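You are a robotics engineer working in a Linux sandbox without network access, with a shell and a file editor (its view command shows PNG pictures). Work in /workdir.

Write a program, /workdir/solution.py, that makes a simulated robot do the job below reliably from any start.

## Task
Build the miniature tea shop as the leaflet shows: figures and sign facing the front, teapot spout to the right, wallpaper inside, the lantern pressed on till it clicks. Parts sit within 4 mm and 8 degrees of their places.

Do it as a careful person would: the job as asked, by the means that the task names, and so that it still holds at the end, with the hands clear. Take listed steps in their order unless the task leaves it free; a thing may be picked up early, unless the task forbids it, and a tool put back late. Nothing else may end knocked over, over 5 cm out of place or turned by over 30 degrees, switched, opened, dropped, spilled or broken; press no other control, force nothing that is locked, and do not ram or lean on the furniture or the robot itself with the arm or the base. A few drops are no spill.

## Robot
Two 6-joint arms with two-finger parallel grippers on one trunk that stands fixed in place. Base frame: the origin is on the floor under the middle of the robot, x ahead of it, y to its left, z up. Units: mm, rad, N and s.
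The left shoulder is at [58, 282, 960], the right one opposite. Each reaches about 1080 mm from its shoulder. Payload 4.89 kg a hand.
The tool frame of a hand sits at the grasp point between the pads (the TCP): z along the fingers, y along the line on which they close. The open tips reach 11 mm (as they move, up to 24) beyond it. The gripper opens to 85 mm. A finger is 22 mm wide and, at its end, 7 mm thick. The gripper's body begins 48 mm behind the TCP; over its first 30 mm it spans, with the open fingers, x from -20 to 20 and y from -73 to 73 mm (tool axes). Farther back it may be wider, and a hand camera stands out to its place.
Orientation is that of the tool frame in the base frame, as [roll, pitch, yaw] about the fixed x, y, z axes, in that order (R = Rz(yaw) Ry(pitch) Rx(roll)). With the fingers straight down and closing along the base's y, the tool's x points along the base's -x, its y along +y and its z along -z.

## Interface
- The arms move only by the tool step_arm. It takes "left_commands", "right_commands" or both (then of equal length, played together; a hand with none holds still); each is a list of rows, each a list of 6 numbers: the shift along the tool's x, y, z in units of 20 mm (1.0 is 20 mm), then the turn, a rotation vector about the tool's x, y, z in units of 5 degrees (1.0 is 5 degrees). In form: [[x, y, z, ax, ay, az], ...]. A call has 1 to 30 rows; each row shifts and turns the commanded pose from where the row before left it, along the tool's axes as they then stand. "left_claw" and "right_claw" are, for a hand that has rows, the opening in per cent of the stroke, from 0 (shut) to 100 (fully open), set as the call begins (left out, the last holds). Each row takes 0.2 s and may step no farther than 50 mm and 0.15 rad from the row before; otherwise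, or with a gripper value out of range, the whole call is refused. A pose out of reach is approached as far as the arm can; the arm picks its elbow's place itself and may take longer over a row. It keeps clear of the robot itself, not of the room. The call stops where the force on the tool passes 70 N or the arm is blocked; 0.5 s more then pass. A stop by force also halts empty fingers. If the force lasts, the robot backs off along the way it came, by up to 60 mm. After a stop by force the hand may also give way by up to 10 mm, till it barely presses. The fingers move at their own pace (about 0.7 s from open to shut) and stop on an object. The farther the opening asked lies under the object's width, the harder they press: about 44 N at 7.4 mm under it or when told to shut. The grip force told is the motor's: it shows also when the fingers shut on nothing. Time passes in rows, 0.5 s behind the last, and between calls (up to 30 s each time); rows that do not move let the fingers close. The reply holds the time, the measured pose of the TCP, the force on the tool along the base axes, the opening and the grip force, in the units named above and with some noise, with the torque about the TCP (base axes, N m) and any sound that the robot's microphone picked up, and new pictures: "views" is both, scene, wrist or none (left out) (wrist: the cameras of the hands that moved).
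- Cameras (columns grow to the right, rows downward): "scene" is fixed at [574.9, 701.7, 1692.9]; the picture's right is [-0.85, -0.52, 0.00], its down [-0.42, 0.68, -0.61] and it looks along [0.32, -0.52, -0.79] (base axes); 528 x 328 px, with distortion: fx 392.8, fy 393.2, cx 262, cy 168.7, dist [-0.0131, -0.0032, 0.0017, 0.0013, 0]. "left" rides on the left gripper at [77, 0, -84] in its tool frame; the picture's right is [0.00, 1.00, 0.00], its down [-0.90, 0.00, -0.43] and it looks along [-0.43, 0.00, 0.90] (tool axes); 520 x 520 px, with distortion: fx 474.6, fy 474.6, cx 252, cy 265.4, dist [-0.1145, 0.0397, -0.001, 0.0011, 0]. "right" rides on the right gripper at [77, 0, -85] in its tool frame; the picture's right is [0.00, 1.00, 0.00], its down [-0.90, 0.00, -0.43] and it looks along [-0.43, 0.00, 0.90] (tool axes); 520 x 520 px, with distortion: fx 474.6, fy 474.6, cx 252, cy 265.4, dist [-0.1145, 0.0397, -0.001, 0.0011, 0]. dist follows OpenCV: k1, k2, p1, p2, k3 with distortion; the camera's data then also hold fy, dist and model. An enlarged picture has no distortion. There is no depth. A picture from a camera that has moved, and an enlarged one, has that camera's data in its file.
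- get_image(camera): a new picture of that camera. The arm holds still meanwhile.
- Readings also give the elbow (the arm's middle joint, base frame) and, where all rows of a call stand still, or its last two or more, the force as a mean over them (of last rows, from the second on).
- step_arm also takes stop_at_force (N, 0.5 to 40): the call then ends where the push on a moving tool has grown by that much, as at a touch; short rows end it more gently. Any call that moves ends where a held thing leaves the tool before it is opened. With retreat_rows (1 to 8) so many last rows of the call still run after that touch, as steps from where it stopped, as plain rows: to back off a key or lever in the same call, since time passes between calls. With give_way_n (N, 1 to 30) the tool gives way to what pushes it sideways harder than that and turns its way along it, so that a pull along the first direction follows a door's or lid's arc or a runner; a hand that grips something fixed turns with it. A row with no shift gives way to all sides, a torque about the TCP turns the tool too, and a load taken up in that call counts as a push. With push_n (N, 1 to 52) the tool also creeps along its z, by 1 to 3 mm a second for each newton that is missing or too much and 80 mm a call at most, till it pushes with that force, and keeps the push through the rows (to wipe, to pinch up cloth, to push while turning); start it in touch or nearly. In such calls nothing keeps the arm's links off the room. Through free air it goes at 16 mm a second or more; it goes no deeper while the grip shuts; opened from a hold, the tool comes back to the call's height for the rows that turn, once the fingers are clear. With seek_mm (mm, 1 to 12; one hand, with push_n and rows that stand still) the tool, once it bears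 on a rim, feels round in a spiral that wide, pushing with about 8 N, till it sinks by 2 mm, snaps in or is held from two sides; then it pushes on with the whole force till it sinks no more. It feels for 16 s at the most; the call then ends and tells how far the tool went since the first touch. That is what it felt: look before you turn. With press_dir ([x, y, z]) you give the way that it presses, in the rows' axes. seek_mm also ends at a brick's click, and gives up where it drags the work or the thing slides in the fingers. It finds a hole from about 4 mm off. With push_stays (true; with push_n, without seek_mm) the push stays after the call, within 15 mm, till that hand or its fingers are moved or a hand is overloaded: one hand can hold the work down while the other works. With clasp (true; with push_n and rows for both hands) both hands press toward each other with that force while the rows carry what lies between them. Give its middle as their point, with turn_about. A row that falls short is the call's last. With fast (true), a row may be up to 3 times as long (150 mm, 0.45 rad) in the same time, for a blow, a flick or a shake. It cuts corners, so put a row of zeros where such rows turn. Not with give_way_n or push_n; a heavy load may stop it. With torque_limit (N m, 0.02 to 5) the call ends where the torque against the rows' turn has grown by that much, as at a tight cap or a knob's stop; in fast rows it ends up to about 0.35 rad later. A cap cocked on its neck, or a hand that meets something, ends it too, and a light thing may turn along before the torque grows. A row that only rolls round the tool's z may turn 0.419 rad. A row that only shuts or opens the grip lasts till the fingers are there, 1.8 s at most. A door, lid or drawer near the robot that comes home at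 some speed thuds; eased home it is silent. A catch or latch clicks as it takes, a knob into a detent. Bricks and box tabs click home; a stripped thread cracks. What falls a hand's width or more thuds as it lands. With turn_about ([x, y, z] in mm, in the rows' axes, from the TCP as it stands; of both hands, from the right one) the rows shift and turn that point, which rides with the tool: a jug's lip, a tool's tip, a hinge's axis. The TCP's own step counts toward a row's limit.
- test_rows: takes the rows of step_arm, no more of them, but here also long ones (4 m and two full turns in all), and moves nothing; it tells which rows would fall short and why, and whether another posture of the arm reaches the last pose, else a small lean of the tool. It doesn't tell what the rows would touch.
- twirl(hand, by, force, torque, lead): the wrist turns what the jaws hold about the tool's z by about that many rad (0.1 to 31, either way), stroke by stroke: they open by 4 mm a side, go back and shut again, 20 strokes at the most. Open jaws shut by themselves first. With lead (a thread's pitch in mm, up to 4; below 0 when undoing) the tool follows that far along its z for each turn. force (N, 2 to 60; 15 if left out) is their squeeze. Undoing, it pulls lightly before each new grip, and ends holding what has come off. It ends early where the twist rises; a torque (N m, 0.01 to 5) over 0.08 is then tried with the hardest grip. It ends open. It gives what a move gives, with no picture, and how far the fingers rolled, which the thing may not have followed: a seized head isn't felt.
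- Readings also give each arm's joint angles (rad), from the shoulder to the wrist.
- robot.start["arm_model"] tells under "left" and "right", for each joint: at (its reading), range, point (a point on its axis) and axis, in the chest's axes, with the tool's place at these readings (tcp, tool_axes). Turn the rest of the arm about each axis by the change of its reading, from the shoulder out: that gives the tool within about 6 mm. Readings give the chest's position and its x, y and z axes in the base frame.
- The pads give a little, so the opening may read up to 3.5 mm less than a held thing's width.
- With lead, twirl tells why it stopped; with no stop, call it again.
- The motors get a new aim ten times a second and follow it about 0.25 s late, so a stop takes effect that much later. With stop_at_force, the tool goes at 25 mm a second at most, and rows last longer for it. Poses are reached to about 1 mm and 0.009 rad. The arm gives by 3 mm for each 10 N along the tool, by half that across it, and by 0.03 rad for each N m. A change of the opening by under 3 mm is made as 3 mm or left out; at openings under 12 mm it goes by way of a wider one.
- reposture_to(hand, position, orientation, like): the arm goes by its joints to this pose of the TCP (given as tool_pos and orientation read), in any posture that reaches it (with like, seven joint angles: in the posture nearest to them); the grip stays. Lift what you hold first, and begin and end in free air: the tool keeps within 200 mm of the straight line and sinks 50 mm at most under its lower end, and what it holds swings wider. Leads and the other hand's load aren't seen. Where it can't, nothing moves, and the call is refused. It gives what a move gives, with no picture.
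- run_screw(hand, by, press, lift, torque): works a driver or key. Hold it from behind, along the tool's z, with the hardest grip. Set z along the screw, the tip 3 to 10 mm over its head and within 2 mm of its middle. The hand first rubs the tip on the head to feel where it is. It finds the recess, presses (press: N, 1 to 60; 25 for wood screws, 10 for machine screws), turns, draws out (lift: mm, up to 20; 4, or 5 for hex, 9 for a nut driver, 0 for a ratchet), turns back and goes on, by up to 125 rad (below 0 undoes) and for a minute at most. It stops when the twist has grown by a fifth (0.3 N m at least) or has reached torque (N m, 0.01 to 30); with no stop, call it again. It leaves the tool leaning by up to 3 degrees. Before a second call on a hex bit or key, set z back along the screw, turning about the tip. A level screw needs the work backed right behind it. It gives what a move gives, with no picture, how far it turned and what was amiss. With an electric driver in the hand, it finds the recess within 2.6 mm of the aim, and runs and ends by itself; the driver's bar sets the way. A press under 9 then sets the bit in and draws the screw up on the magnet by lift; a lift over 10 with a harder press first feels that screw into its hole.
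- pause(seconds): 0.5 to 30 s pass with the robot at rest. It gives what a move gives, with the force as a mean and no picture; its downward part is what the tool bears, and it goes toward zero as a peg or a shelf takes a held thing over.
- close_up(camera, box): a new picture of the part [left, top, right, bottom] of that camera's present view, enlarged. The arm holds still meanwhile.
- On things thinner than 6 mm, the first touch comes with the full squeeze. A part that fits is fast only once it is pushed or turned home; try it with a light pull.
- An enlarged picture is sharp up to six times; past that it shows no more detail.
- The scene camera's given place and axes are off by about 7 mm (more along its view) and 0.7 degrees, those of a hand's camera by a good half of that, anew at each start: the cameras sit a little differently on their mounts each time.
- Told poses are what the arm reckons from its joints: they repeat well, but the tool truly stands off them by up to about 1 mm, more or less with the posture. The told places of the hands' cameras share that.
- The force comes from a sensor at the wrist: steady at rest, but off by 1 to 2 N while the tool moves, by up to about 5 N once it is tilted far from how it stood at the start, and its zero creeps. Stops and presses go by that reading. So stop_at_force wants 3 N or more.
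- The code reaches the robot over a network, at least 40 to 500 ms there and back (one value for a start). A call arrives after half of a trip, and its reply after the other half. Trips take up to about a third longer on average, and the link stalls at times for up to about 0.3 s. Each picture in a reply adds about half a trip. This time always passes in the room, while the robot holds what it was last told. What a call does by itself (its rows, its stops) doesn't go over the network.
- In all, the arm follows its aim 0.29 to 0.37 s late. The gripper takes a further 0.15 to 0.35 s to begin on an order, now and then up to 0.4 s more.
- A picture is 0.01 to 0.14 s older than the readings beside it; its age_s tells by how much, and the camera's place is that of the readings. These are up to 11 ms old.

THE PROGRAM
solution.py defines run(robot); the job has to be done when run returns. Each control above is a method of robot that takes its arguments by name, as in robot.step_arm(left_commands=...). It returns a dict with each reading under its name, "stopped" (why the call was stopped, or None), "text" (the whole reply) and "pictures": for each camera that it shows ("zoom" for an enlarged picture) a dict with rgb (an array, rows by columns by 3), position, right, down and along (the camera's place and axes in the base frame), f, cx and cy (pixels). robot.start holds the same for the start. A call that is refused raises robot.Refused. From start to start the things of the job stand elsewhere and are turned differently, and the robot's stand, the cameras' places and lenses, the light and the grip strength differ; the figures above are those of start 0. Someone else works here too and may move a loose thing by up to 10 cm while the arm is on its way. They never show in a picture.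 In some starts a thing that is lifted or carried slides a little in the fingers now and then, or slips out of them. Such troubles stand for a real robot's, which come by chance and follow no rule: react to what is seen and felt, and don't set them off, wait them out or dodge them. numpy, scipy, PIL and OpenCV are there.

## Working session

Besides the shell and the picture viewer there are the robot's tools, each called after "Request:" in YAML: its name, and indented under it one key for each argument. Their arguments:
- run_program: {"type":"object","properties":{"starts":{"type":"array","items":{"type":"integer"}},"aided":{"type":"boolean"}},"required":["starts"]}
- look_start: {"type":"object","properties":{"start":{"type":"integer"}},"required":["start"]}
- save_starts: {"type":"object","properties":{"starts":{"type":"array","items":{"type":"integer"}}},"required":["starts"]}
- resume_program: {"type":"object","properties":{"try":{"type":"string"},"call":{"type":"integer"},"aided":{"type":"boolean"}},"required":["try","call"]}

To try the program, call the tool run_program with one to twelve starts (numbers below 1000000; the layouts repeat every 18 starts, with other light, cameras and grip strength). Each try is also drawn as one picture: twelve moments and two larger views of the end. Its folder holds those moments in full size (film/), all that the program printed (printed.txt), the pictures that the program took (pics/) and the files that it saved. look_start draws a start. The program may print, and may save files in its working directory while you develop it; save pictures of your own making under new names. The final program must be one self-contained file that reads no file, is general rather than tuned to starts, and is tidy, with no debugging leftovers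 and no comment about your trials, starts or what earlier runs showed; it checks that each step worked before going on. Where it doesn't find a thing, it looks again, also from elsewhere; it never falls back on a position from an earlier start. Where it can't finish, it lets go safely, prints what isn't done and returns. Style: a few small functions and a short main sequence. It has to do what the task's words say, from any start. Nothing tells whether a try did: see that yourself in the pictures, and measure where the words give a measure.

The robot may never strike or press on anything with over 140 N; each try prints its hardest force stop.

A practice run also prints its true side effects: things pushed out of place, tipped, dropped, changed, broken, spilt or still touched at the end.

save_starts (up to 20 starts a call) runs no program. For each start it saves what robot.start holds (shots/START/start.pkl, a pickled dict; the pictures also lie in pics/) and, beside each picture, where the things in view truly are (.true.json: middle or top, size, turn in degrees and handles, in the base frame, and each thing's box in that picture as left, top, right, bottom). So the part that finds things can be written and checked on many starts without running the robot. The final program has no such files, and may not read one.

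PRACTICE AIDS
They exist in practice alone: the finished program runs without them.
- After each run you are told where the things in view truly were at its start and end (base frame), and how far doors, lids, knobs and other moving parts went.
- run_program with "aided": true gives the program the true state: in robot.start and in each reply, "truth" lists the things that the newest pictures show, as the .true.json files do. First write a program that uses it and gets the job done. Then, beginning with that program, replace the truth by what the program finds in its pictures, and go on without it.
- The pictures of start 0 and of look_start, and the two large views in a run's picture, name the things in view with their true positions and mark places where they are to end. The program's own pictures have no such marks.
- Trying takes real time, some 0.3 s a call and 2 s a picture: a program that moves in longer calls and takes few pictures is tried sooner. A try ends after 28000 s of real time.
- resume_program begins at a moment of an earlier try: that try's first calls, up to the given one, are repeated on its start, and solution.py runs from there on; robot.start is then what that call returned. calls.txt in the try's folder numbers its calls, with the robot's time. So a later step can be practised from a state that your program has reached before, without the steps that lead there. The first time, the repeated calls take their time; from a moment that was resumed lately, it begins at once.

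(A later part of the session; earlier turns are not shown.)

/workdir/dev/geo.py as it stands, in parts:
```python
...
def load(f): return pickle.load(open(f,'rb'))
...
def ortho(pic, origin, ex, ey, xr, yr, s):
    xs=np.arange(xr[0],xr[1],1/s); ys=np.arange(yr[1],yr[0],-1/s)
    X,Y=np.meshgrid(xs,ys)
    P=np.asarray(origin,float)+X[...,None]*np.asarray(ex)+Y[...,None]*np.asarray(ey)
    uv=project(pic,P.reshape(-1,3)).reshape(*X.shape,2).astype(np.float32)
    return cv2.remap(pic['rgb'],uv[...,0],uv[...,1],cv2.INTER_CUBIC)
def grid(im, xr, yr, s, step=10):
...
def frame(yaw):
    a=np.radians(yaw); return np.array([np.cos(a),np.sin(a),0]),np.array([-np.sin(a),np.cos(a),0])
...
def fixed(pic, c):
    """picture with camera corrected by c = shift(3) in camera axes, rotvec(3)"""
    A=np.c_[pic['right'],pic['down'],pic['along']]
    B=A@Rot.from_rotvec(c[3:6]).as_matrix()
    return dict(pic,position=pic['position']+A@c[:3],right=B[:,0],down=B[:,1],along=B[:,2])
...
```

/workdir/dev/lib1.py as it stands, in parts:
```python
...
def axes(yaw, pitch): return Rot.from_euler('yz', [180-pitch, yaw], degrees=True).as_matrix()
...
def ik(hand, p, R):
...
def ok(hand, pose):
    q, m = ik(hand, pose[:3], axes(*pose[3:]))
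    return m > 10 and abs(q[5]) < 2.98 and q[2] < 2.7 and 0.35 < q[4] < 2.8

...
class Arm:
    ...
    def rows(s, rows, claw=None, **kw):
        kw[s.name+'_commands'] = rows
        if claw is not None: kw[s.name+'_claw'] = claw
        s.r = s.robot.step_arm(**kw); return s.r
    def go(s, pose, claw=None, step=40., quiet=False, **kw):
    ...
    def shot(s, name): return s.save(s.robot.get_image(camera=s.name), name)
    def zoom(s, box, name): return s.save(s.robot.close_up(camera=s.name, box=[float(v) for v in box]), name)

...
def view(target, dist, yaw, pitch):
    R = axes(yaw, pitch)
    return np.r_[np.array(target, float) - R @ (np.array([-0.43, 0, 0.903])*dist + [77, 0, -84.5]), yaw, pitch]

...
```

View /workdir/tmp/b.png

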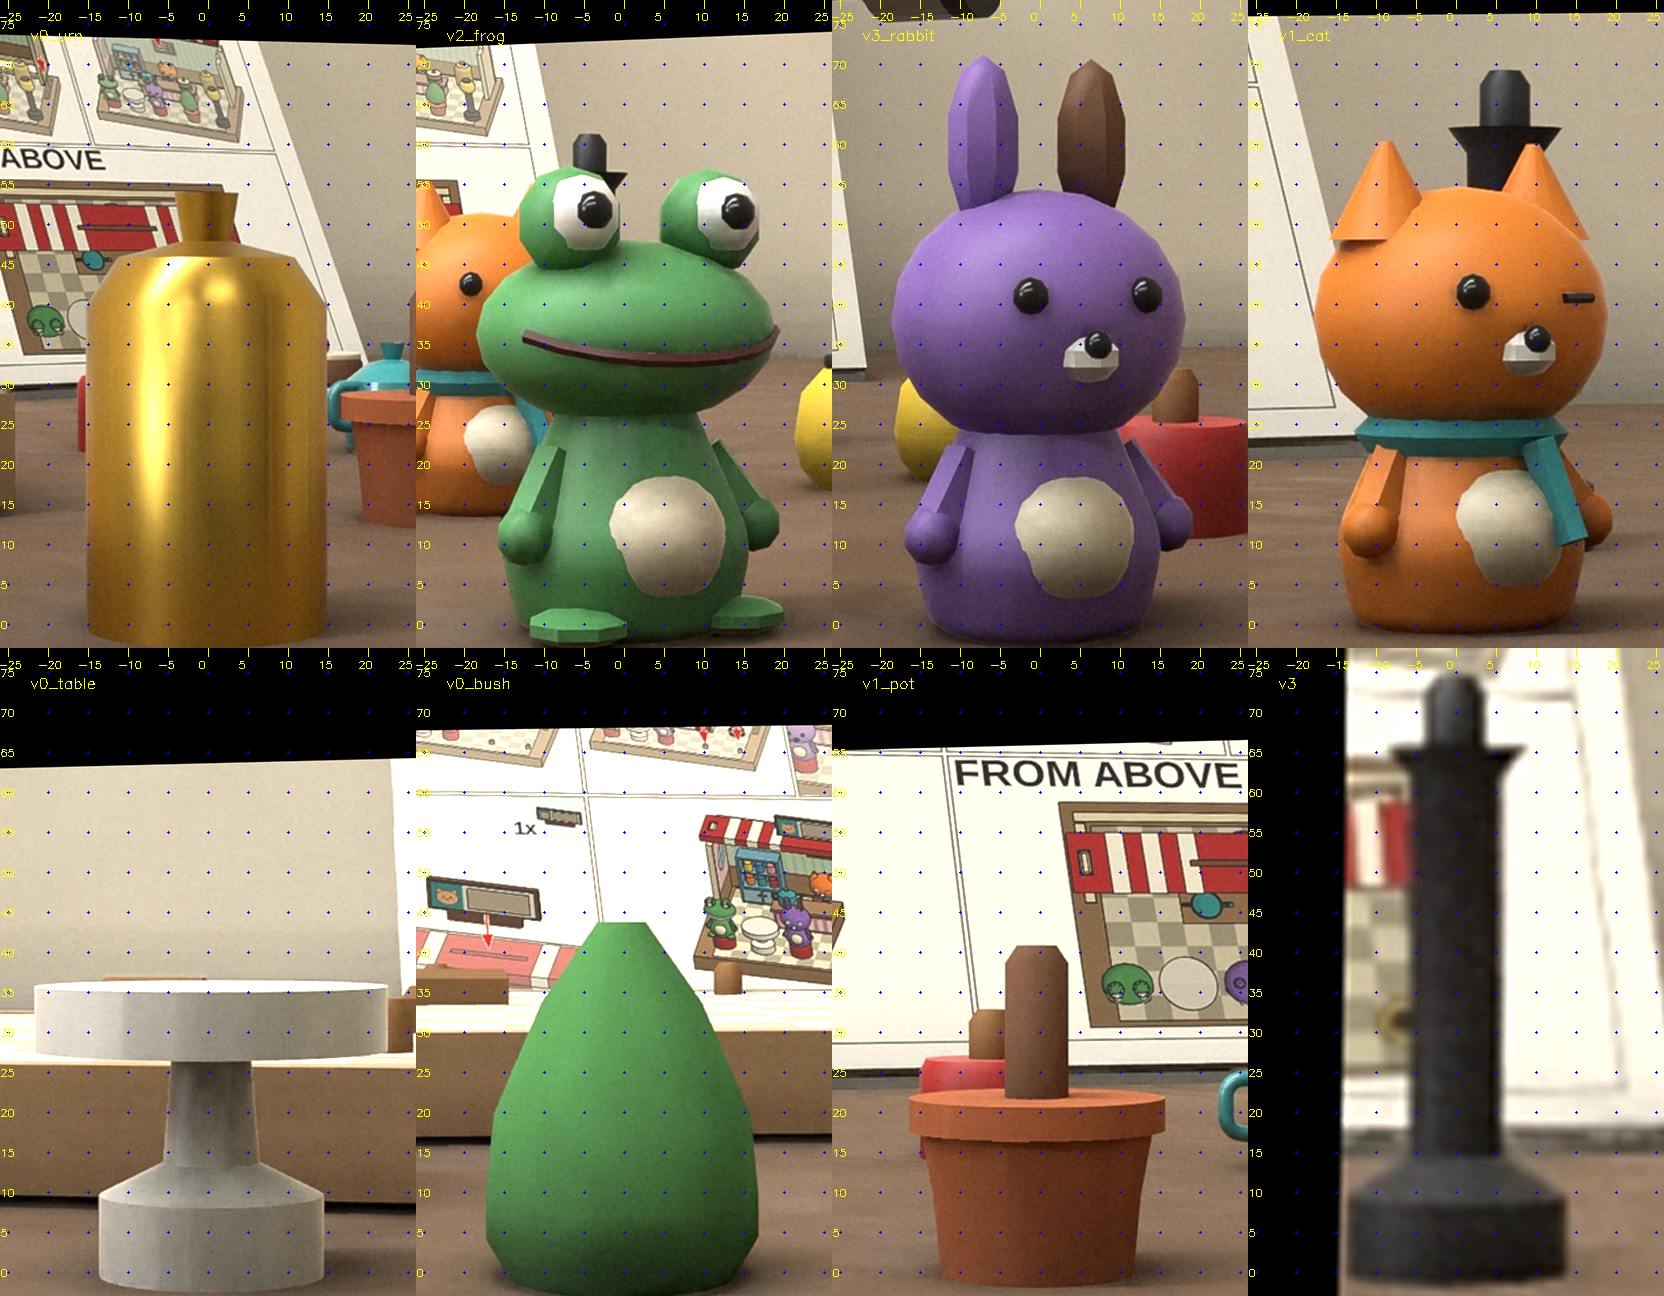

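View /workdir/tmp/a.png

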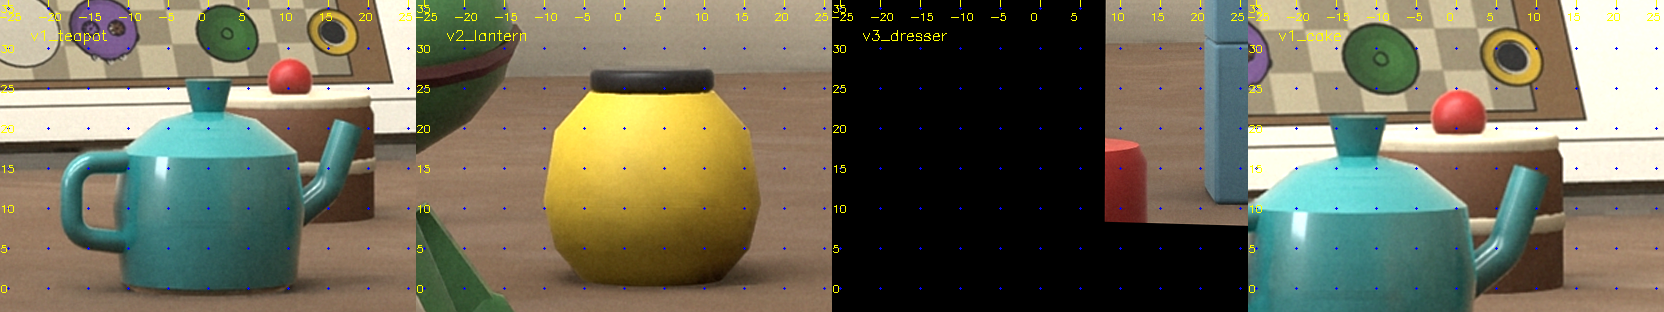

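```bash
cd /workdir
python3 - <<'EOF'
import sys; sys.path.insert(0,'dev')
from geo import *
x=np.load('tmp/cal9.npy')
def L(n): return fixed(load(f'runs/010_start9/{n}.pkl'),x)
def both(n,*a):
    A=ortho(L(n+'_0'),*a); B=ortho(L(n+'_1'),*a); C=ortho(L(n),*a)
    A=np.where(A.sum(2,keepdims=True)>B.sum(2,keepdims=True)*.8,A,B)
    return np.where(A.sum(2,keepdims=True)>C.sum(2,keepdims=True)*.6,A,C)
ex,ey=frame(-91); O=np.array([943,313,740.]); Z=np.array([0,0,1.])
s=5
a=grid(both('r0',O-4*ey,ex,Z,(-155,155),(10,155),s),(-155,155),(10,155),s)
b=grid(both('r0',O-63*ey,ex,Z,(-155,155),(10,60),s),(-155,155),(10,60),s)
cv2.imwrite('tmp/a.png',np.vstack([a,b]))
s=4
a=grid(both('r1',O+22*Z,ex,ey,(-165,165),(-100,100),s),(-165,165),(-100,100),s)
ex,ey=frame(111)
b=grid(both('r2',[752,417,750],ex,ey,(-165,165),(-35,35),s),(-165,165),(-35,35),s)
cv2.imwrite('tmp/b.png',np.vstack([a,b]))
for n in ('r0','r2'):
    print([(t['name'],t['centre'],t['size'],t['foot_top_z']) for t in load(f'runs/010_start9/{n}_0.pkl')['truth'] or [] if 'wall' in t['name'] or 'sign' in t['name'] or 'awn' in t['name'] or 'lant' in t['name']])
import glob
seen={}
for f in glob.glob('runs/010_start9/*.pkl'):
    for t in load(f)['truth'] or []: seen[t['name']]=(t['centre'],t['size'],t['foot_top_z'],t['yaw'])
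print({k:v for k,v in seen.items() if not any(s in k for s in 'figure stool urn teapot cake table bush post pot dresser counter floor'.split())})
EOF
```

```text
[('miniature plant pot', [755.0, -209.0, 760.0], [32.0, 32.0, 41.0], [740.0, 781.0]), ('long miniature wall', [1003.0, 312.0, 813.0], [260.0, 8.0, 126.0], [750.0, 876.0])]
[('miniature plant pot', [755.0, -209.0, 760.0], [32.0, 32.0, 41.0], [740.0, 781.0]), ('long miniature wall', [1003.0, 312.0, 813.0], [260.0, 8.0, 126.0], [750.0, 876.0])]
{'long miniature wall': ([1003.0, 312.0, 813.0], [260.0, 8.0, 126.0], [750.0, 876.0], -91.0)}
```

View /workdir/tmp/a.png

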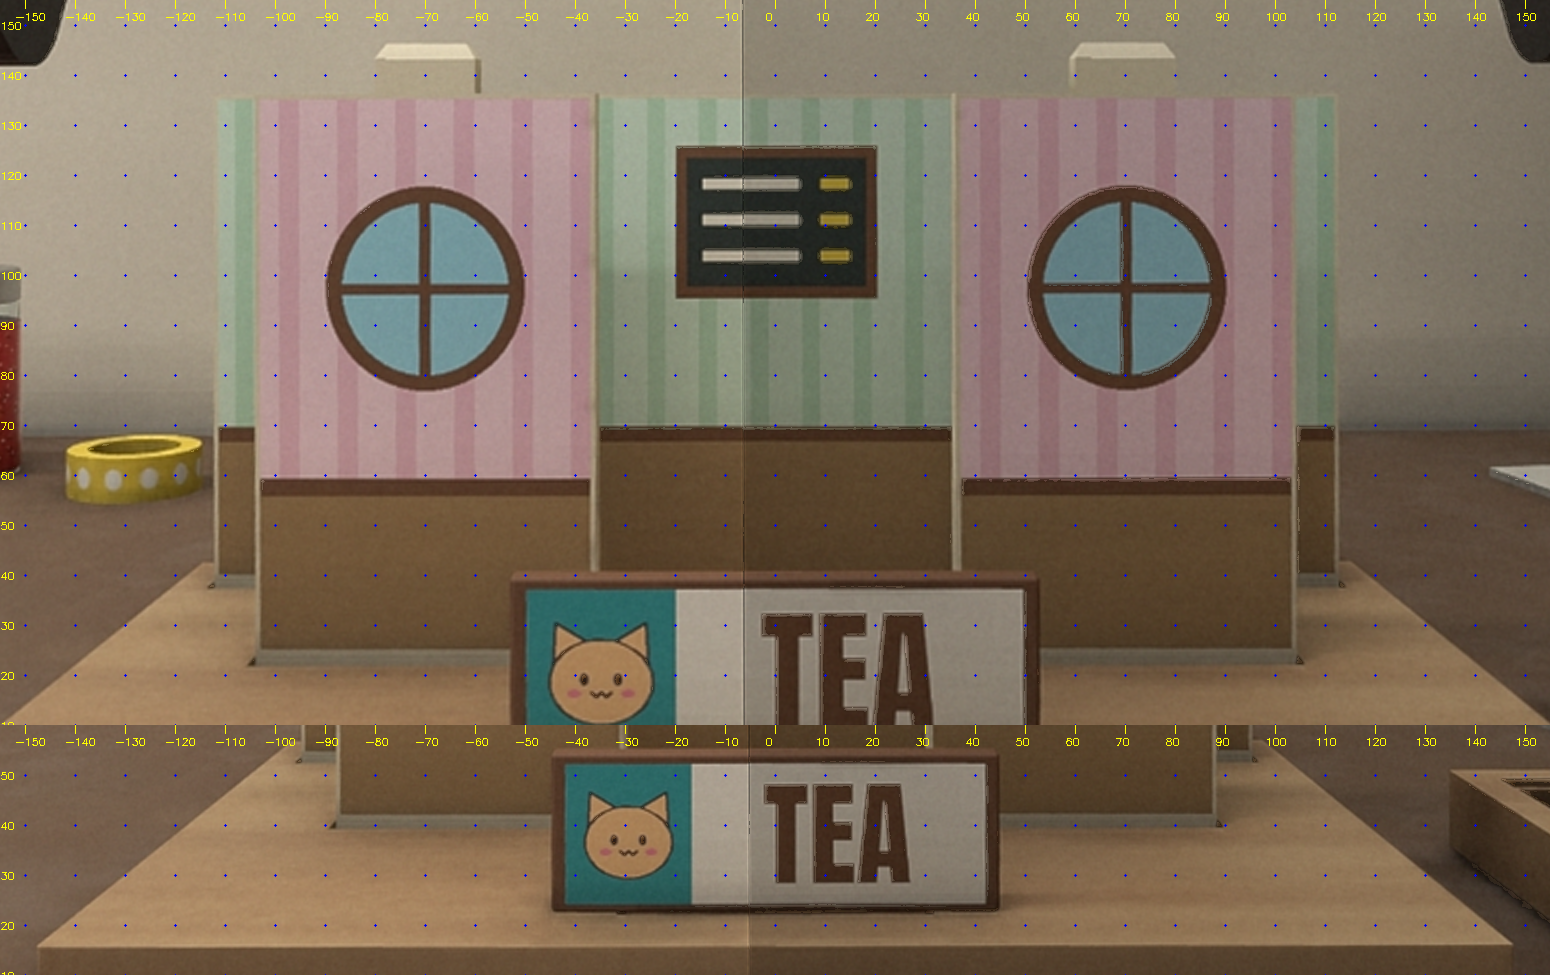

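View /workdir/tmp/b.png

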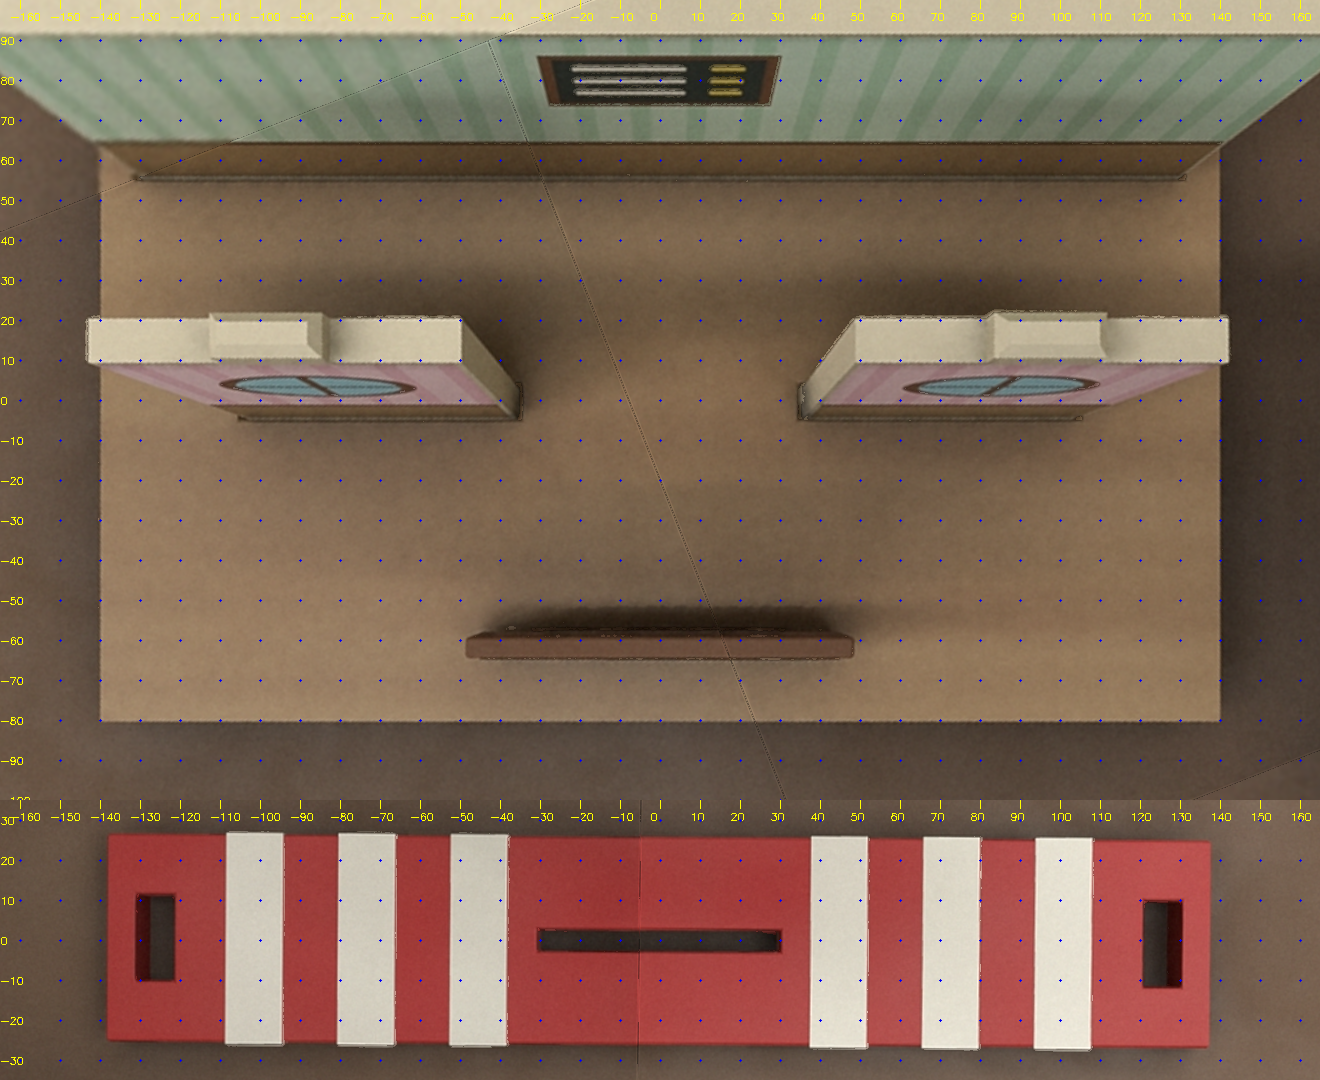

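```bash
cd /workdir
cat > dev/e1.py <<'EOF'

def run(robot):
    L, R = Arm(robot, 'left'), Arm(robot, 'right')
    T = {t['name']: t for t in robot.start['truth']}
    F = np.array(T['miniature shop floor']['centre']); F[2] = 762
    L.go([600, 500, 1080, 0, 0], quiet=True)
    R.go([700, -400, 1100, 0, 0], quiet=True)
    for i, (y, yaw) in enumerate([(-390, 162), (-130, 180)]):
        R.go(view([860, y, 740], 540, yaw, -25), quiet=True); R.shot(f's{i}')
    for i, (d, yaw, pitch) in enumerate([(340, 190, -25), (300, 30, 15), (300, 90, 15)]):
        v = view(F, d, yaw, pitch)
        if ok('right', v): R.go(v, quiet=True); R.shot(f'fr{i}')
    R.go(view([1170, -150, 880], 560, 0, 35), quiet=True)
    R.zoom([40, 60, 480, 400], 'leaf')
    R.go([600, -500, 1080, 0, 0], quiet=True)
    for i, (y, yaw) in enumerate([(450, -162), (170, -180)]):
        L.go(view([860, y, 740], 540, yaw, -25), quiet=True); L.shot(f's{i+2}')
    for i, (d, yaw, pitch) in enumerate([(340, -190, -25), (300, -25, 15), (300, -90, 15)]):
        v = view(F, d, yaw, pitch)
        if ok('left', v): L.go(v, quiet=True); L.shot(f'fl{i}')
    W = np.array(T['long miniature wall']['centre']) - [60, 0, 20]
    L.go(view(W, 420, 0, 25), quiet=True); L.shot('rack')
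    if abs(F[0]-897) < 1 and abs(F[1]-149) < 1:
        R.go([750, -100, 1000, 45, 0], claw=60, quiet=True)
        L.go(view([750, -100, 1060], 420, -45, 64.5), quiet=True); L.shot('g0')
        R.go([750, -100, 1000, 135, 0], claw=60, quiet=True); L.shot('g1')
        R.go([750, -100, 1000, 135, 0], claw=30, quiet=True); R.rows([[0]*6]*3); L.shot('g2')
        print(R.r['right_opening'])
        for c in (0, 15, 30, 45, 60, 80, 100):
            R.rows([[0]*6]*3, claw=c); R.shot(f'f{c}'); print(c, R.r['right_opening'])
EOF
cat dev/lib1.py dev/e1.py > solution.py
```

```text
(no output)
```

Request:
run_program:
  starts: [21,22,23,24,25,26,28,29]
  aided: true

```text
start 21: the program ran to its end; ended at 70 s after 42 calls; force stops 0; side effects: none; picture: runs/011_start21/film.png
truly, at the start (base frame, mm): miniature shop floor middle [897.0, 149.0, 755.0], turned -91.0 degrees; miniature dresser middle [1085.0, -312.0, 776.0], turned -65.0 degrees; miniature counter middle [808.0, -151.0, 760.0], turned -119.0 degrees; miniature tea urn middle [700.0, 90.0, 767.0], turned -45.0 degrees; miniature teapot middle [875.0, -49.0, 753.0], turned -79.0 degrees; miniature cake middle [968.0, -187.0, 749.0], turned 153.0 degrees; miniature table middle [965.0, -77.0, 758.0], turned 126.0 degrees; miniature stool middle [671.0, 155.0, 753.0], turned 160.0 degrees; miniature stool middle [760.0, 114.0, 753.0], turned -140.0 degrees; miniature plant pot middle [821.0, -37.0, 760.0], turned -5.0 degrees; miniature bush middle [678.0, 29.0, 762.0], turned -93.0 degrees; miniature lamp post middle [936.0, -327.0, 777.0], turned -9.0 degrees; small cat figure middle [671.0, -47.0, 769.0], turned -55.0 degrees; small frog figure middle [674.0, -148.0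, 768.0], turned -88.0 degrees; small rabbit figure middle [759.0, -309.0, 775.0], turned -119.0 degrees; long miniature wall middle [986.0, 473.0, 813.0], turned -92.0 degrees
truly, at the end (base frame, mm): miniature shop floor middle [897.0, 149.0, 755.0], turned -91.0 degrees; miniature dresser middle [1085.0, -312.0, 776.0], turned -65.0 degrees; miniature counter middle [808.0, -151.0, 760.0], turned -119.0 degrees; miniature tea urn middle [700.0, 90.0, 767.0], turned -45.0 degrees; miniature teapot middle [875.0, -49.0, 753.0], turned -79.0 degrees; miniature cake middle [968.0, -187.0, 749.0], turned 153.0 degrees; miniature table middle [965.0, -77.0, 758.0], turned 126.0 degrees; miniature stool middle [671.0, 155.0, 753.0], turned 160.0 degrees; miniature stool middle [760.0, 114.0, 753.0], turned -140.0 degrees; miniature plant pot middle [821.0, -37.0, 760.0], turned -5.0 degrees; miniature bush middle [678.0, 29.0, 762.0], turned -93.0 degrees; miniature lamp post middle [936.0, -327.0, 777.0], turned -9.0 degrees; small cat figure middle [671.0, -47.0, 769.0], turned -55.0 degrees; small frog figure middle [674.0, -148.0, 768.0], turned -88.0 degrees; small rabbit figure middle [759.0, -309.0, 775.0], turned -119.0 degrees; long miniature wall middle [986.0, 473.0, 813.0], turned -92.0 degrees
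NO ROUTE left [ 600.  500. 1080.    0.    0.] [ 831.7470543   440.82006147 1170.94114933 -162.          -25.        ]
NO ROUTE left [ 600.  500. 1080.    0.    0.] [ 830.29309488  170.         1170.94114933 -180.          -25.        ]
25.2
0 0.0
15 12.7
30 26.0
45 38.0
60 50.8
80 68.0
100 84.8

start 22: the program ran to its end; ended at 42 s after 23 calls; force stops 0; side effects: none; picture: runs/011_start22/film.png
truly, at the start (base frame, mm): miniature shop floor middle [890.0, 60.0, 755.0], turned -87.0 degrees; miniature dresser middle [796.0, -271.0, 776.0], turned -94.0 degrees; miniature counter middle [1044.0, -175.0, 760.0], turned -98.0 degrees; miniature tea urn middle [725.0, 49.0, 767.0], turned 76.0 degrees; miniature teapot middle [869.0, -145.0, 753.0], turned -8.0 degrees; miniature cake middle [1034.0, 42.0, 749.0], turned -46.0 degrees; miniature table middle [739.0, -20.0, 758.0], turned 124.0 degrees; miniature stool middle [937.0, -154.0, 753.0], turned 16.0 degrees; miniature stool middle [784.0, -386.0, 753.0], turned -39.0 degrees; miniature plant pot middle [750.0, -94.0, 760.0], turned -86.0 degrees; miniature bush middle [659.0, -184.0, 762.0], turned -44.0 degrees; miniature lamp post middle [987.0, -342.0, 777.0], turned -163.0 degrees; small cat figure middle [651.0, -88.0, 769.0], turned 3.0 degrees; small frog figure middle [805.0, -172.0, 768.0], turned 4.0 degrees; small rabbit figure middle [694.0, -287.0, 775.0], turned -113.0 degrees; long miniature wall middle [979.0, 402.0, 813.0], turned -101.0 degrees
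truly, at the end (base frame, mm): miniature shop floor middle [890.0, 60.0, 755.0], turned -87.0 degrees; miniature dresser middle [796.0, -271.0, 776.0], turned -94.0 degrees; miniature counter middle [1044.0, -175.0, 760.0], turned -98.0 degrees; miniature tea urn middle [725.0, 49.0, 767.0], turned 76.0 degrees; miniature cake middle [1034.0, 42.0, 749.0], turned -46.0 degrees; miniature table middle [739.0, -20.0, 758.0], turned 124.0 degrees; miniature stool middle [937.0, -154.0, 753.0], turned 16.0 degrees; miniature stool middle [784.0, -386.0, 753.0], turned -39.0 degrees; miniature lamp post middle [987.0, -342.0, 777.0], turned -163.0 degrees; small rabbit figure middle [694.0, -287.0, 775.0], turned -113.0 degrees; long miniature wall middle [979.0, 402.0, 813.0], turned -101.0 degrees; short miniature wall middle [933.0, 482.0, 818.0], turned -101.0 degrees; short miniature wall middle [907.0, 344.0, 818.0], turned -101.0 degrees; striped awning middle [699.0, 415.0, 745.0], turned -118.0 degrees; shop sign middle [861.0, 424.0, 772.0], turned -101.0 degrees; slotted wall block middle [920.0, 413.0, 751.0], turned -101.0 degrees
NO ROUTE left [ 600.  500. 1080.    0.    0.] [ 831.7470543   440.82006147 1170.94114933 -162.          -25.        ]
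NO ROUTE left [ 600.  500. 1080.    0.    0.] [ 830.29309488  170.         1170.94114933 -180.          -25.        ]

start 23: the program ran to its end; ended at 43 s after 21 calls; force stops 0; side effects: none; picture: runs/011_start23/film.png
truly, at the start (base frame, mm): miniature shop floor middle [919.0, 31.0, 755.0], turned -90.0 degrees; miniature dresser middle [988.0, -189.0, 776.0], turned 27.0 degrees; miniature counter middle [691.0, -52.0, 760.0], turned 155.0 degrees; miniature tea urn middle [876.0, -477.0, 767.0], turned -15.0 degrees; miniature teapot middle [884.0, -171.0, 753.0], turned 8.0 degrees; miniature cake middle [793.0, -108.0, 749.0], turned -90.0 degrees; miniature table middle [754.0, 122.0, 758.0], turned -38.0 degrees; miniature stool middle [776.0, -198.0, 753.0], turned 170.0 degrees; miniature stool middle [940.0, -243.0, 753.0], turned 101.0 degrees; miniature plant pot middle [825.0, -200.0, 760.0], turned -85.0 degrees; miniature bush middle [938.0, -300.0, 762.0], turned -14.0 degrees; miniature lamp post middle [721.0, -353.0, 777.0], turned 121.0 degrees; small cat figure middle [671.0, -144.0, 769.0], turned 164.0 degrees; small frog figure middle [663.0, -207.0, 768.0], turned 128.0 degrees; small rabbit figure middle [652.0, -297.0, 775.0], turned -89.0 degrees; long miniature wall middle [969.0, 406.0, 813.0], turned -78.0 degrees
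truly, at the end (base frame, mm): miniature shop floor middle [919.0, 31.0, 755.0], turned -90.0 degrees; miniature dresser middle [988.0, -189.0, 776.0], turned 27.0 degrees; miniature counter middle [691.0, -52.0, 760.0], turned 155.0 degrees; miniature tea urn middle [876.0, -477.0, 767.0], turned -15.0 degrees; miniature teapot middle [884.0, -171.0, 753.0], turned 8.0 degrees; miniature cake middle [793.0, -108.0, 749.0], turned -90.0 degrees; miniature table middle [754.0, 122.0, 758.0], turned -38.0 degrees; miniature stool middle [776.0, -198.0, 753.0], turned 170.0 degrees; miniature stool middle [940.0, -243.0, 753.0], turned 101.0 degrees; miniature plant pot middle [825.0, -200.0, 760.0], turned -85.0 degrees; miniature bush middle [938.0, -300.0, 762.0], turned -14.0 degrees; miniature lamp post middle [721.0, -353.0, 777.0], turned 121.0 degrees; small rabbit figure middle [652.0, -297.0, 775.0], turned -89.0 degrees; long miniature wall middle [969.0, 406.0, 813.0], turned -78.0 degrees; short miniature wall middle [895.0, 462.0, 818.0], turned -78.0 degrees; short miniature wall middle [925.0, 325.0, 818.0], turned -78.0 degrees
NO ROUTE left [ 600.  500. 1080.    0.    0.] [ 831.7470543   440.82006147 1170.94114933 -162.          -25.        ]
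NO ROUTE left [ 600.  500. 1080.    0.    0.] [ 830.29309488  170.         1170.94114933 -180.          -25.        ]

start 24: the program ran to its end; ended at 41 s after 23 calls; force stops 0; side effects: none; picture: runs/011_start24/film.png
truly, at the start (base frame, mm): miniature shop floor middle [856.0, 49.0, 755.0], turned -156.0 degrees; miniature dresser middle [802.0, -354.0, 776.0], turned -93.0 degrees; miniature counter middle [1017.0, -221.0, 760.0], turned 109.0 degrees; miniature tea urn middle [846.0, -133.0, 767.0], turned -97.0 degrees; miniature teapot middle [932.0, -228.0, 753.0], turned -74.0 degrees; miniature cake middle [720.0, -439.0, 749.0], turned -146.0 degrees; miniature table middle [936.0, -319.0, 758.0], turned -78.0 degrees; miniature stool middle [835.0, -212.0, 753.0], turned 156.0 degrees; miniature stool middle [881.0, -350.0, 753.0], turned 174.0 degrees; miniature plant pot middle [655.0, -49.0, 760.0], turned -94.0 degrees; miniature bush middle [663.0, -363.0, 762.0], turned -85.0 degrees; miniature lamp post middle [1025.0, -319.0, 777.0], turned -37.0 degrees; small cat figure middle [661.0, -139.0, 769.0], turned -89.0 degrees; small frog figure middle [678.0, -258.0, 768.0], turned -75.0 degrees; small rabbit figure middle [776.0, -228.0, 775.0], turned -72.0 degrees; long miniature wall middle [1048.0, 400.0, 813.0], turned -70.0 degrees
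truly, at the end (base frame, mm): miniature shop floor middle [856.0, 49.0, 755.0], turned -156.0 degrees; miniature dresser middle [802.0, -354.0, 776.0], turned -93.0 degrees; miniature counter middle [1017.0, -221.0, 760.0], turned 109.0 degrees; miniature tea urn middle [846.0, -133.0, 767.0], turned -97.0 degrees; miniature teapot middle [932.0, -228.0, 753.0], turned -74.0 degrees; miniature cake middle [720.0, -439.0, 749.0], turned -146.0 degrees; miniature table middle [936.0, -319.0, 758.0], turned -78.0 degrees; miniature stool middle [835.0, -212.0, 753.0], turned 156.0 degrees; miniature stool middle [881.0, -350.0, 753.0], turned 174.0 degrees; miniature plant pot middle [655.0, -49.0, 760.0], turned -94.0 degrees; miniature bush middle [663.0, -363.0, 762.0], turned -85.0 degrees; miniature lamp post middle [1025.0, -319.0, 777.0], turned -37.0 degrees; small cat figure middle [661.0, -139.0, 769.0], turned -89.0 degrees; small frog figure middle [678.0, -258.0, 768.0], turned -75.0 degrees; small rabbit figure middle [776.0, -228.0, 775.0], turned -72.0 degrees; long miniature wall middle [1048.0, 400.0, 813.0], turned -70.0 degrees
NO ROUTE left [ 600.  500. 1080.    0.    0.] [ 831.7470543   440.82006147 1170.94114933 -162.          -25.        ]
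NO ROUTE left [ 600.  500. 1080.    0.    0.] [ 830.29309488  170.         1170.94114933 -180.          -25.        ]

start 25: the program ran to its end; ended at 46 s after 21 calls; force stops 0; side effects: none; picture: runs/011_start25/film.png
truly, at the start (base frame, mm): miniature shop floor middle [907.0, 91.0, 755.0], turned -88.0 degrees; miniature dresser middle [820.0, -223.0, 776.0], turned -95.0 degrees; miniature counter middle [992.0, -269.0, 760.0], turned 63.0 degrees; miniature tea urn middle [705.0, 128.0, 767.0], turned -78.0 degrees; miniature teapot middle [882.0, -231.0, 753.0], turned -90.0 degrees; miniature cake middle [957.0, -136.0, 749.0], turned 139.0 degrees; miniature table middle [872.0, -99.0, 758.0], turned 30.0 degrees; miniature stool middle [661.0, -388.0, 753.0], turned 83.0 degrees; miniature stool middle [785.0, -308.0, 753.0], turned -58.0 degrees; miniature plant pot middle [699.0, -23.0, 760.0], turned -131.0 degrees; miniature bush middle [758.0, 21.0, 762.0], turned 13.0 degrees; miniature lamp post middle [810.0, -410.0, 777.0], turned -147.0 degrees; small cat figure middle [668.0, -150.0, 769.0], turned -70.0 degrees; small frog figure middle [797.0, -131.0, 768.0], turned -75.0 degrees; small rabbit figure middle [663.0, -312.0, 775.0], turned -11.0 degrees; long miniature wall middle [935.0, 400.0, 813.0], turned -90.0 degrees
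truly, at the end (base frame, mm): miniature shop floor middle [907.0, 91.0, 755.0], turned -88.0 degrees; miniature dresser middle [820.0, -223.0, 776.0], turned -95.0 degrees; miniature counter middle [992.0, -269.0, 760.0], turned 63.0 degrees; miniature tea urn middle [705.0, 128.0, 767.0], turned -78.0 degrees; miniature teapot middle [882.0, -231.0, 753.0], turned -90.0 degrees; miniature cake middle [957.0, -136.0, 749.0], turned 139.0 degrees; miniature table middle [872.0, -99.0, 758.0], turned 30.0 degrees; miniature stool middle [661.0, -388.0, 753.0], turned 83.0 degrees; miniature stool middle [785.0, -308.0, 753.0], turned -58.0 degrees; miniature plant pot middle [699.0, -23.0, 760.0], turned -131.0 degrees; miniature bush middle [758.0, 21.0, 762.0], turned 13.0 degrees; miniature lamp post middle [810.0, -410.0, 777.0], turned -147.0 degrees; small cat figure middle [668.0, -150.0, 769.0], turned -70.0 degrees; small frog figure middle [797.0, -131.0, 768.0], turned -75.0 degrees; small rabbit figure middle [663.0, -312.0, 775.0], turned -11.0 degrees; long miniature wall middle [935.0, 400.0, 813.0], turned -90.0 degrees
NO ROUTE left [ 600.  500. 1080.    0.    0.] [ 831.7470543   440.82006147 1170.94114933 -162.          -25.        ]
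NO ROUTE left [ 600.  500. 1080.    0.    0.] [ 830.29309488  170.         1170.94114933 -180.          -25.        ]

start 26: the program ran to its end; ended at 45 s after 23 calls; force stops 0; side effects: none; picture: runs/011_start26/film.png
truly, at the start (base frame, mm): miniature shop floor middle [883.0, 47.0, 755.0], turned -88.0 degrees; miniature dresser middle [891.0, -352.0, 776.0], turned -160.0 degrees; miniature counter middle [849.0, -467.0, 760.0], turned -56.0 degrees; miniature tea urn middle [857.0, -161.0, 767.0], turned -23.0 degrees; miniature teapot middle [888.0, -232.0, 753.0], turned -80.0 degrees; miniature cake middle [1023.0, -88.0, 749.0], turned 79.0 degrees; miniature table middle [984.0, -161.0, 758.0], turned 86.0 degrees; miniature stool middle [718.0, -222.0, 753.0], turned -167.0 degrees; miniature stool middle [774.0, -268.0, 753.0], turned -16.0 degrees; miniature plant pot middle [794.0, -183.0, 760.0], turned -9.0 degrees; miniature bush middle [1011.0, -248.0, 762.0], turned 141.0 degrees; miniature lamp post middle [734.0, -27.0, 777.0], turned -98.0 degrees; small cat figure middle [668.0, -104.0, 769.0], turned -76.0 degrees; small frog figure middle [658.0, -189.0, 768.0], turned -116.0 degrees; small rabbit figure middle [756.0, -388.0, 775.0], turned -67.0 degrees; long miniature wall middle [995.0, 374.0, 813.0], turned -95.0 degrees
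truly, at the end (base frame, mm): miniature shop floor middle [883.0, 47.0, 755.0], turned -88.0 degrees; miniature dresser middle [891.0, -352.0, 776.0], turned -160.0 degrees; miniature counter middle [849.0, -467.0, 760.0], turned -56.0 degrees; miniature tea urn middle [857.0, -161.0, 767.0], turned -23.0 degrees; miniature teapot middle [888.0, -232.0, 753.0], turned -80.0 degrees; miniature cake middle [1023.0, -88.0, 749.0], turned 79.0 degrees; miniature table middle [984.0, -161.0, 758.0], turned 86.0 degrees; miniature stool middle [718.0, -222.0, 753.0], turned -167.0 degrees; miniature stool middle [774.0, -268.0, 753.0], turned -16.0 degrees; miniature plant pot middle [794.0, -183.0, 760.0], turned -9.0 degrees; miniature bush middle [1011.0, -248.0, 762.0], turned 141.0 degrees; small rabbit figure middle [756.0, -388.0, 775.0], turned -67.0 degrees; long miniature wall middle [995.0, 374.0, 813.0], turned -95.0 degrees; short miniature wall middle [941.0, 448.0, 818.0], turned -95.0 degrees; short miniature wall middle [930.0, 309.0, 818.0], turned -95.0 degrees; striped awning middle [718.0, 381.0, 745.0], turned -97.0 degrees
NO ROUTE left [ 600.  500. 1080.    0.    0.] [ 831.7470543   440.82006147 1170.94114933 -162.          -25.        ]
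NO ROUTE left [ 600.  500. 1080.    0.    0.] [ 830.29309488  170.         1170.94114933 -180.          -25.        ]

start 28: the program ran to its end; ended at 43 s after 23 calls; force stops 0; side effects: none; picture: runs/011_start28/film.png
truly, at the start (base frame, mm): miniature shop floor middle [794.0, 64.0, 755.0], turned -177.0 degrees; miniature dresser middle [761.0, -87.0, 776.0], turned 177.0 degrees; miniature counter middle [895.0, -119.0, 760.0], turned -179.0 degrees; miniature tea urn middle [805.0, -194.0, 767.0], turned 122.0 degrees; miniature teapot middle [875.0, -261.0, 753.0], turned -85.0 degrees; miniature cake middle [805.0, -432.0, 749.0], turned -82.0 degrees; miniature table middle [989.0, -278.0, 758.0], turned 21.0 degrees; miniature stool middle [983.0, -358.0, 753.0], turned 173.0 degrees; miniature stool middle [673.0, -395.0, 753.0], turned 132.0 degrees; miniature plant pot middle [689.0, -95.0, 760.0], turned -121.0 degrees; miniature bush middle [952.0, -195.0, 762.0], turned -113.0 degrees; miniature lamp post middle [819.0, -313.0, 777.0], turned 89.0 degrees; small cat figure middle [682.0, -157.0, 769.0], turned -91.0 degrees; small frog figure middle [708.0, -222.0, 768.0], turned -70.0 degrees; small rabbit figure middle [663.0, -339.0, 775.0], turned -102.0 degrees; long miniature wall middle [1024.0, 376.0, 813.0], turned -86.0 degrees
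truly, at the end (base frame, mm): miniature shop floor middle [794.0, 64.0, 755.0], turned -177.0 degrees; miniature counter middle [895.0, -119.0, 760.0], turned -179.0 degrees; miniature tea urn middle [805.0, -194.0, 767.0], turned 122.0 degrees; miniature teapot middle [875.0, -261.0, 753.0], turned -85.0 degrees; miniature cake middle [805.0, -432.0, 749.0], turned -82.0 degrees; miniature table middle [989.0, -278.0, 758.0], turned 21.0 degrees; miniature stool middle [983.0, -358.0, 753.0], turned 173.0 degrees; miniature stool middle [673.0, -395.0, 753.0], turned 132.0 degrees; miniature bush middle [952.0, -195.0, 762.0], turned -113.0 degrees; miniature lamp post middle [819.0, -313.0, 777.0], turned 89.0 degrees; small frog figure middle [708.0, -222.0, 768.0], turned -70.0 degrees; small rabbit figure middle [663.0, -339.0, 775.0], turned -102.0 degrees; long miniature wall middle [1024.0, 376.0, 813.0], turned -86.0 degrees; short miniature wall middle [959.0, 442.0, 818.0], turned -86.0 degrees; short miniature wall middle [970.0, 302.0, 818.0], turned -86.0 degrees; striped awning middle [729.0, 361.0, 745.0], turned 72.0 degrees
NO ROUTE left [ 600.  500. 1080.    0.    0.] [ 831.7470543   440.82006147 1170.94114933 -162.          -25.        ]
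NO ROUTE left [ 600.  500. 1080.    0.    0.] [ 830.29309488  170.         1170.94114933 -180.          -25.        ]

start 29: the program ran to its end; ended at 37 s after 20 calls; force stops 0; side effects: none; picture: runs/011_start29/film.png
truly, at the start (base frame, mm): miniature shop floor middle [915.0, 126.0, 755.0], turned -91.0 degrees; miniature dresser middle [886.0, -257.0, 776.0], turned 19.0 degrees; miniature counter middle [996.0, -96.0, 760.0], turned 162.0 degrees; miniature tea urn middle [811.0, -228.0, 767.0], turned -90.0 degrees; miniature teapot middle [887.0, -76.0, 753.0], turned 112.0 degrees; miniature cake middle [975.0, -174.0, 749.0], turned -150.0 degrees; miniature table middle [908.0, -170.0, 758.0], turned 6.0 degrees; miniature stool middle [738.0, -257.0, 753.0], turned -95.0 degrees; miniature stool middle [749.0, 60.0, 753.0], turned -87.0 degrees; miniature plant pot middle [663.0, -20.0, 760.0], turned -71.0 degrees; miniature bush middle [1054.0, -208.0, 762.0], turned -67.0 degrees; miniature lamp post middle [815.0, -127.0, 777.0], turned 133.0 degrees; small cat figure middle [670.0, 84.0, 769.0], turned 127.0 degrees; small frog figure middle [655.0, -150.0, 768.0], turned -89.0 degrees; small rabbit figure middle [737.0, -109.0, 775.0], turned -107.0 degrees; long miniature wall middle [902.0, 485.0, 813.0], turned -107.0 degrees
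truly, at the end (base frame, mm): miniature shop floor middle [915.0, 126.0, 755.0], turned -91.0 degrees; miniature dresser middle [886.0, -257.0, 776.0], turned 19.0 degrees; miniature counter middle [996.0, -96.0, 760.0], turned 162.0 degrees; miniature tea urn middle [811.0, -228.0, 767.0], turned -90.0 degrees; miniature teapot middle [887.0, -76.0, 753.0], turned 112.0 degrees; miniature cake middle [975.0, -174.0, 749.0], turned -150.0 degrees; miniature table middle [908.0, -170.0, 758.0], turned 6.0 degrees; miniature stool middle [738.0, -257.0, 753.0], turned -95.0 degrees; miniature stool middle [749.0, 60.0, 753.0], turned -87.0 degrees; miniature plant pot middle [663.0, -20.0, 760.0], turned -71.0 degrees; miniature bush middle [1054.0, -208.0, 762.0], turned -67.0 degrees; miniature lamp post middle [815.0, -127.0, 777.0], turned 133.0 degrees; small cat figure middle [670.0, 84.0, 769.0], turned 127.0 degrees; small frog figure middle [655.0, -150.0, 768.0], turned -89.0 degrees; small rabbit figure middle [737.0, -109.0, 775.0], turned -107.0 degrees; long miniature wall middle [902.0, 485.0, 813.0], turned -107.0 degrees
NO ROUTE left [ 600.  500. 1080.    0.    0.] [ 831.7470543   440.82006147 1170.94114933 -162.          -25.        ]
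NO ROUTE left [ 600.  500. 1080.    0.    0.] [ 830.29309488  170.         1170.94114933 -180.          -25.        ]
```

```bash
cd /workdir
python3 - <<'EOF'
import sys; sys.path.insert(0,'dev')
from geo import *
ims=[]
for n,yaw in (('g0',45),('g1',135),('g2',135)):
    p=load(f'runs/011_start21/{n}.pkl')
    e=np.array([np.cos(np.radians(-135)),np.sin(np.radians(-135)),0])
    p=fixed(p,np.array([0,0,0,0,0,0.]))
    im=ortho(p,[750,-100,1000],e,[0,0,1],(-120,120),(-40,200),2.5)
    ims.append(grid(cv2.convertScaleAbs(im,alpha=2),(-120,120),(-40,200),2.5,20))
cv2.imwrite('tmp/a.png',np.hstack(ims))
ims=[load(f'runs/011_start{s}/leaf.pkl')['rgb'][::-1,::-1,::-1] for s in (21,22,23,24,25,26,28,29)]
cv2.imwrite('tmp/b.png',np.vstack([np.hstack([i[20:330] for i in ims[:4]]),np.hstack([i[20:330] for i in ims[4:]])]))
for h,y,yaws in (('left',450,(-150,-155,-160)),('left',170,(-165,-170,-175,-180)),('right',-390,(155,162)),('right',-130,(175,180))):
    for yaw in yaws:
        v=view([860,y,740],540,yaw,-25); print(h,y,yaw,ok(h,v),ik(h,v[:3],axes(*v[3:]))[0][5].round(2),ik(h,v[:3],axes(*v[3:]))[1].round())
EOF
```

```text
left 450 -150 True -2.79 116.0
left 450 -155 True -2.89 121.0
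left 450 -160 False -2.99 126.0
left 170 -165 True -2.7 79.0
left 170 -170 True -2.8 85.0
left 170 -175 True -2.89 90.0
left 170 -180 False -2.99 94.0
right -390 155 True -2.81 117.0
right -390 162 True -2.94 124.0
right -130 175 True -2.84 77.0
right -130 180 True -2.94 81.0
```

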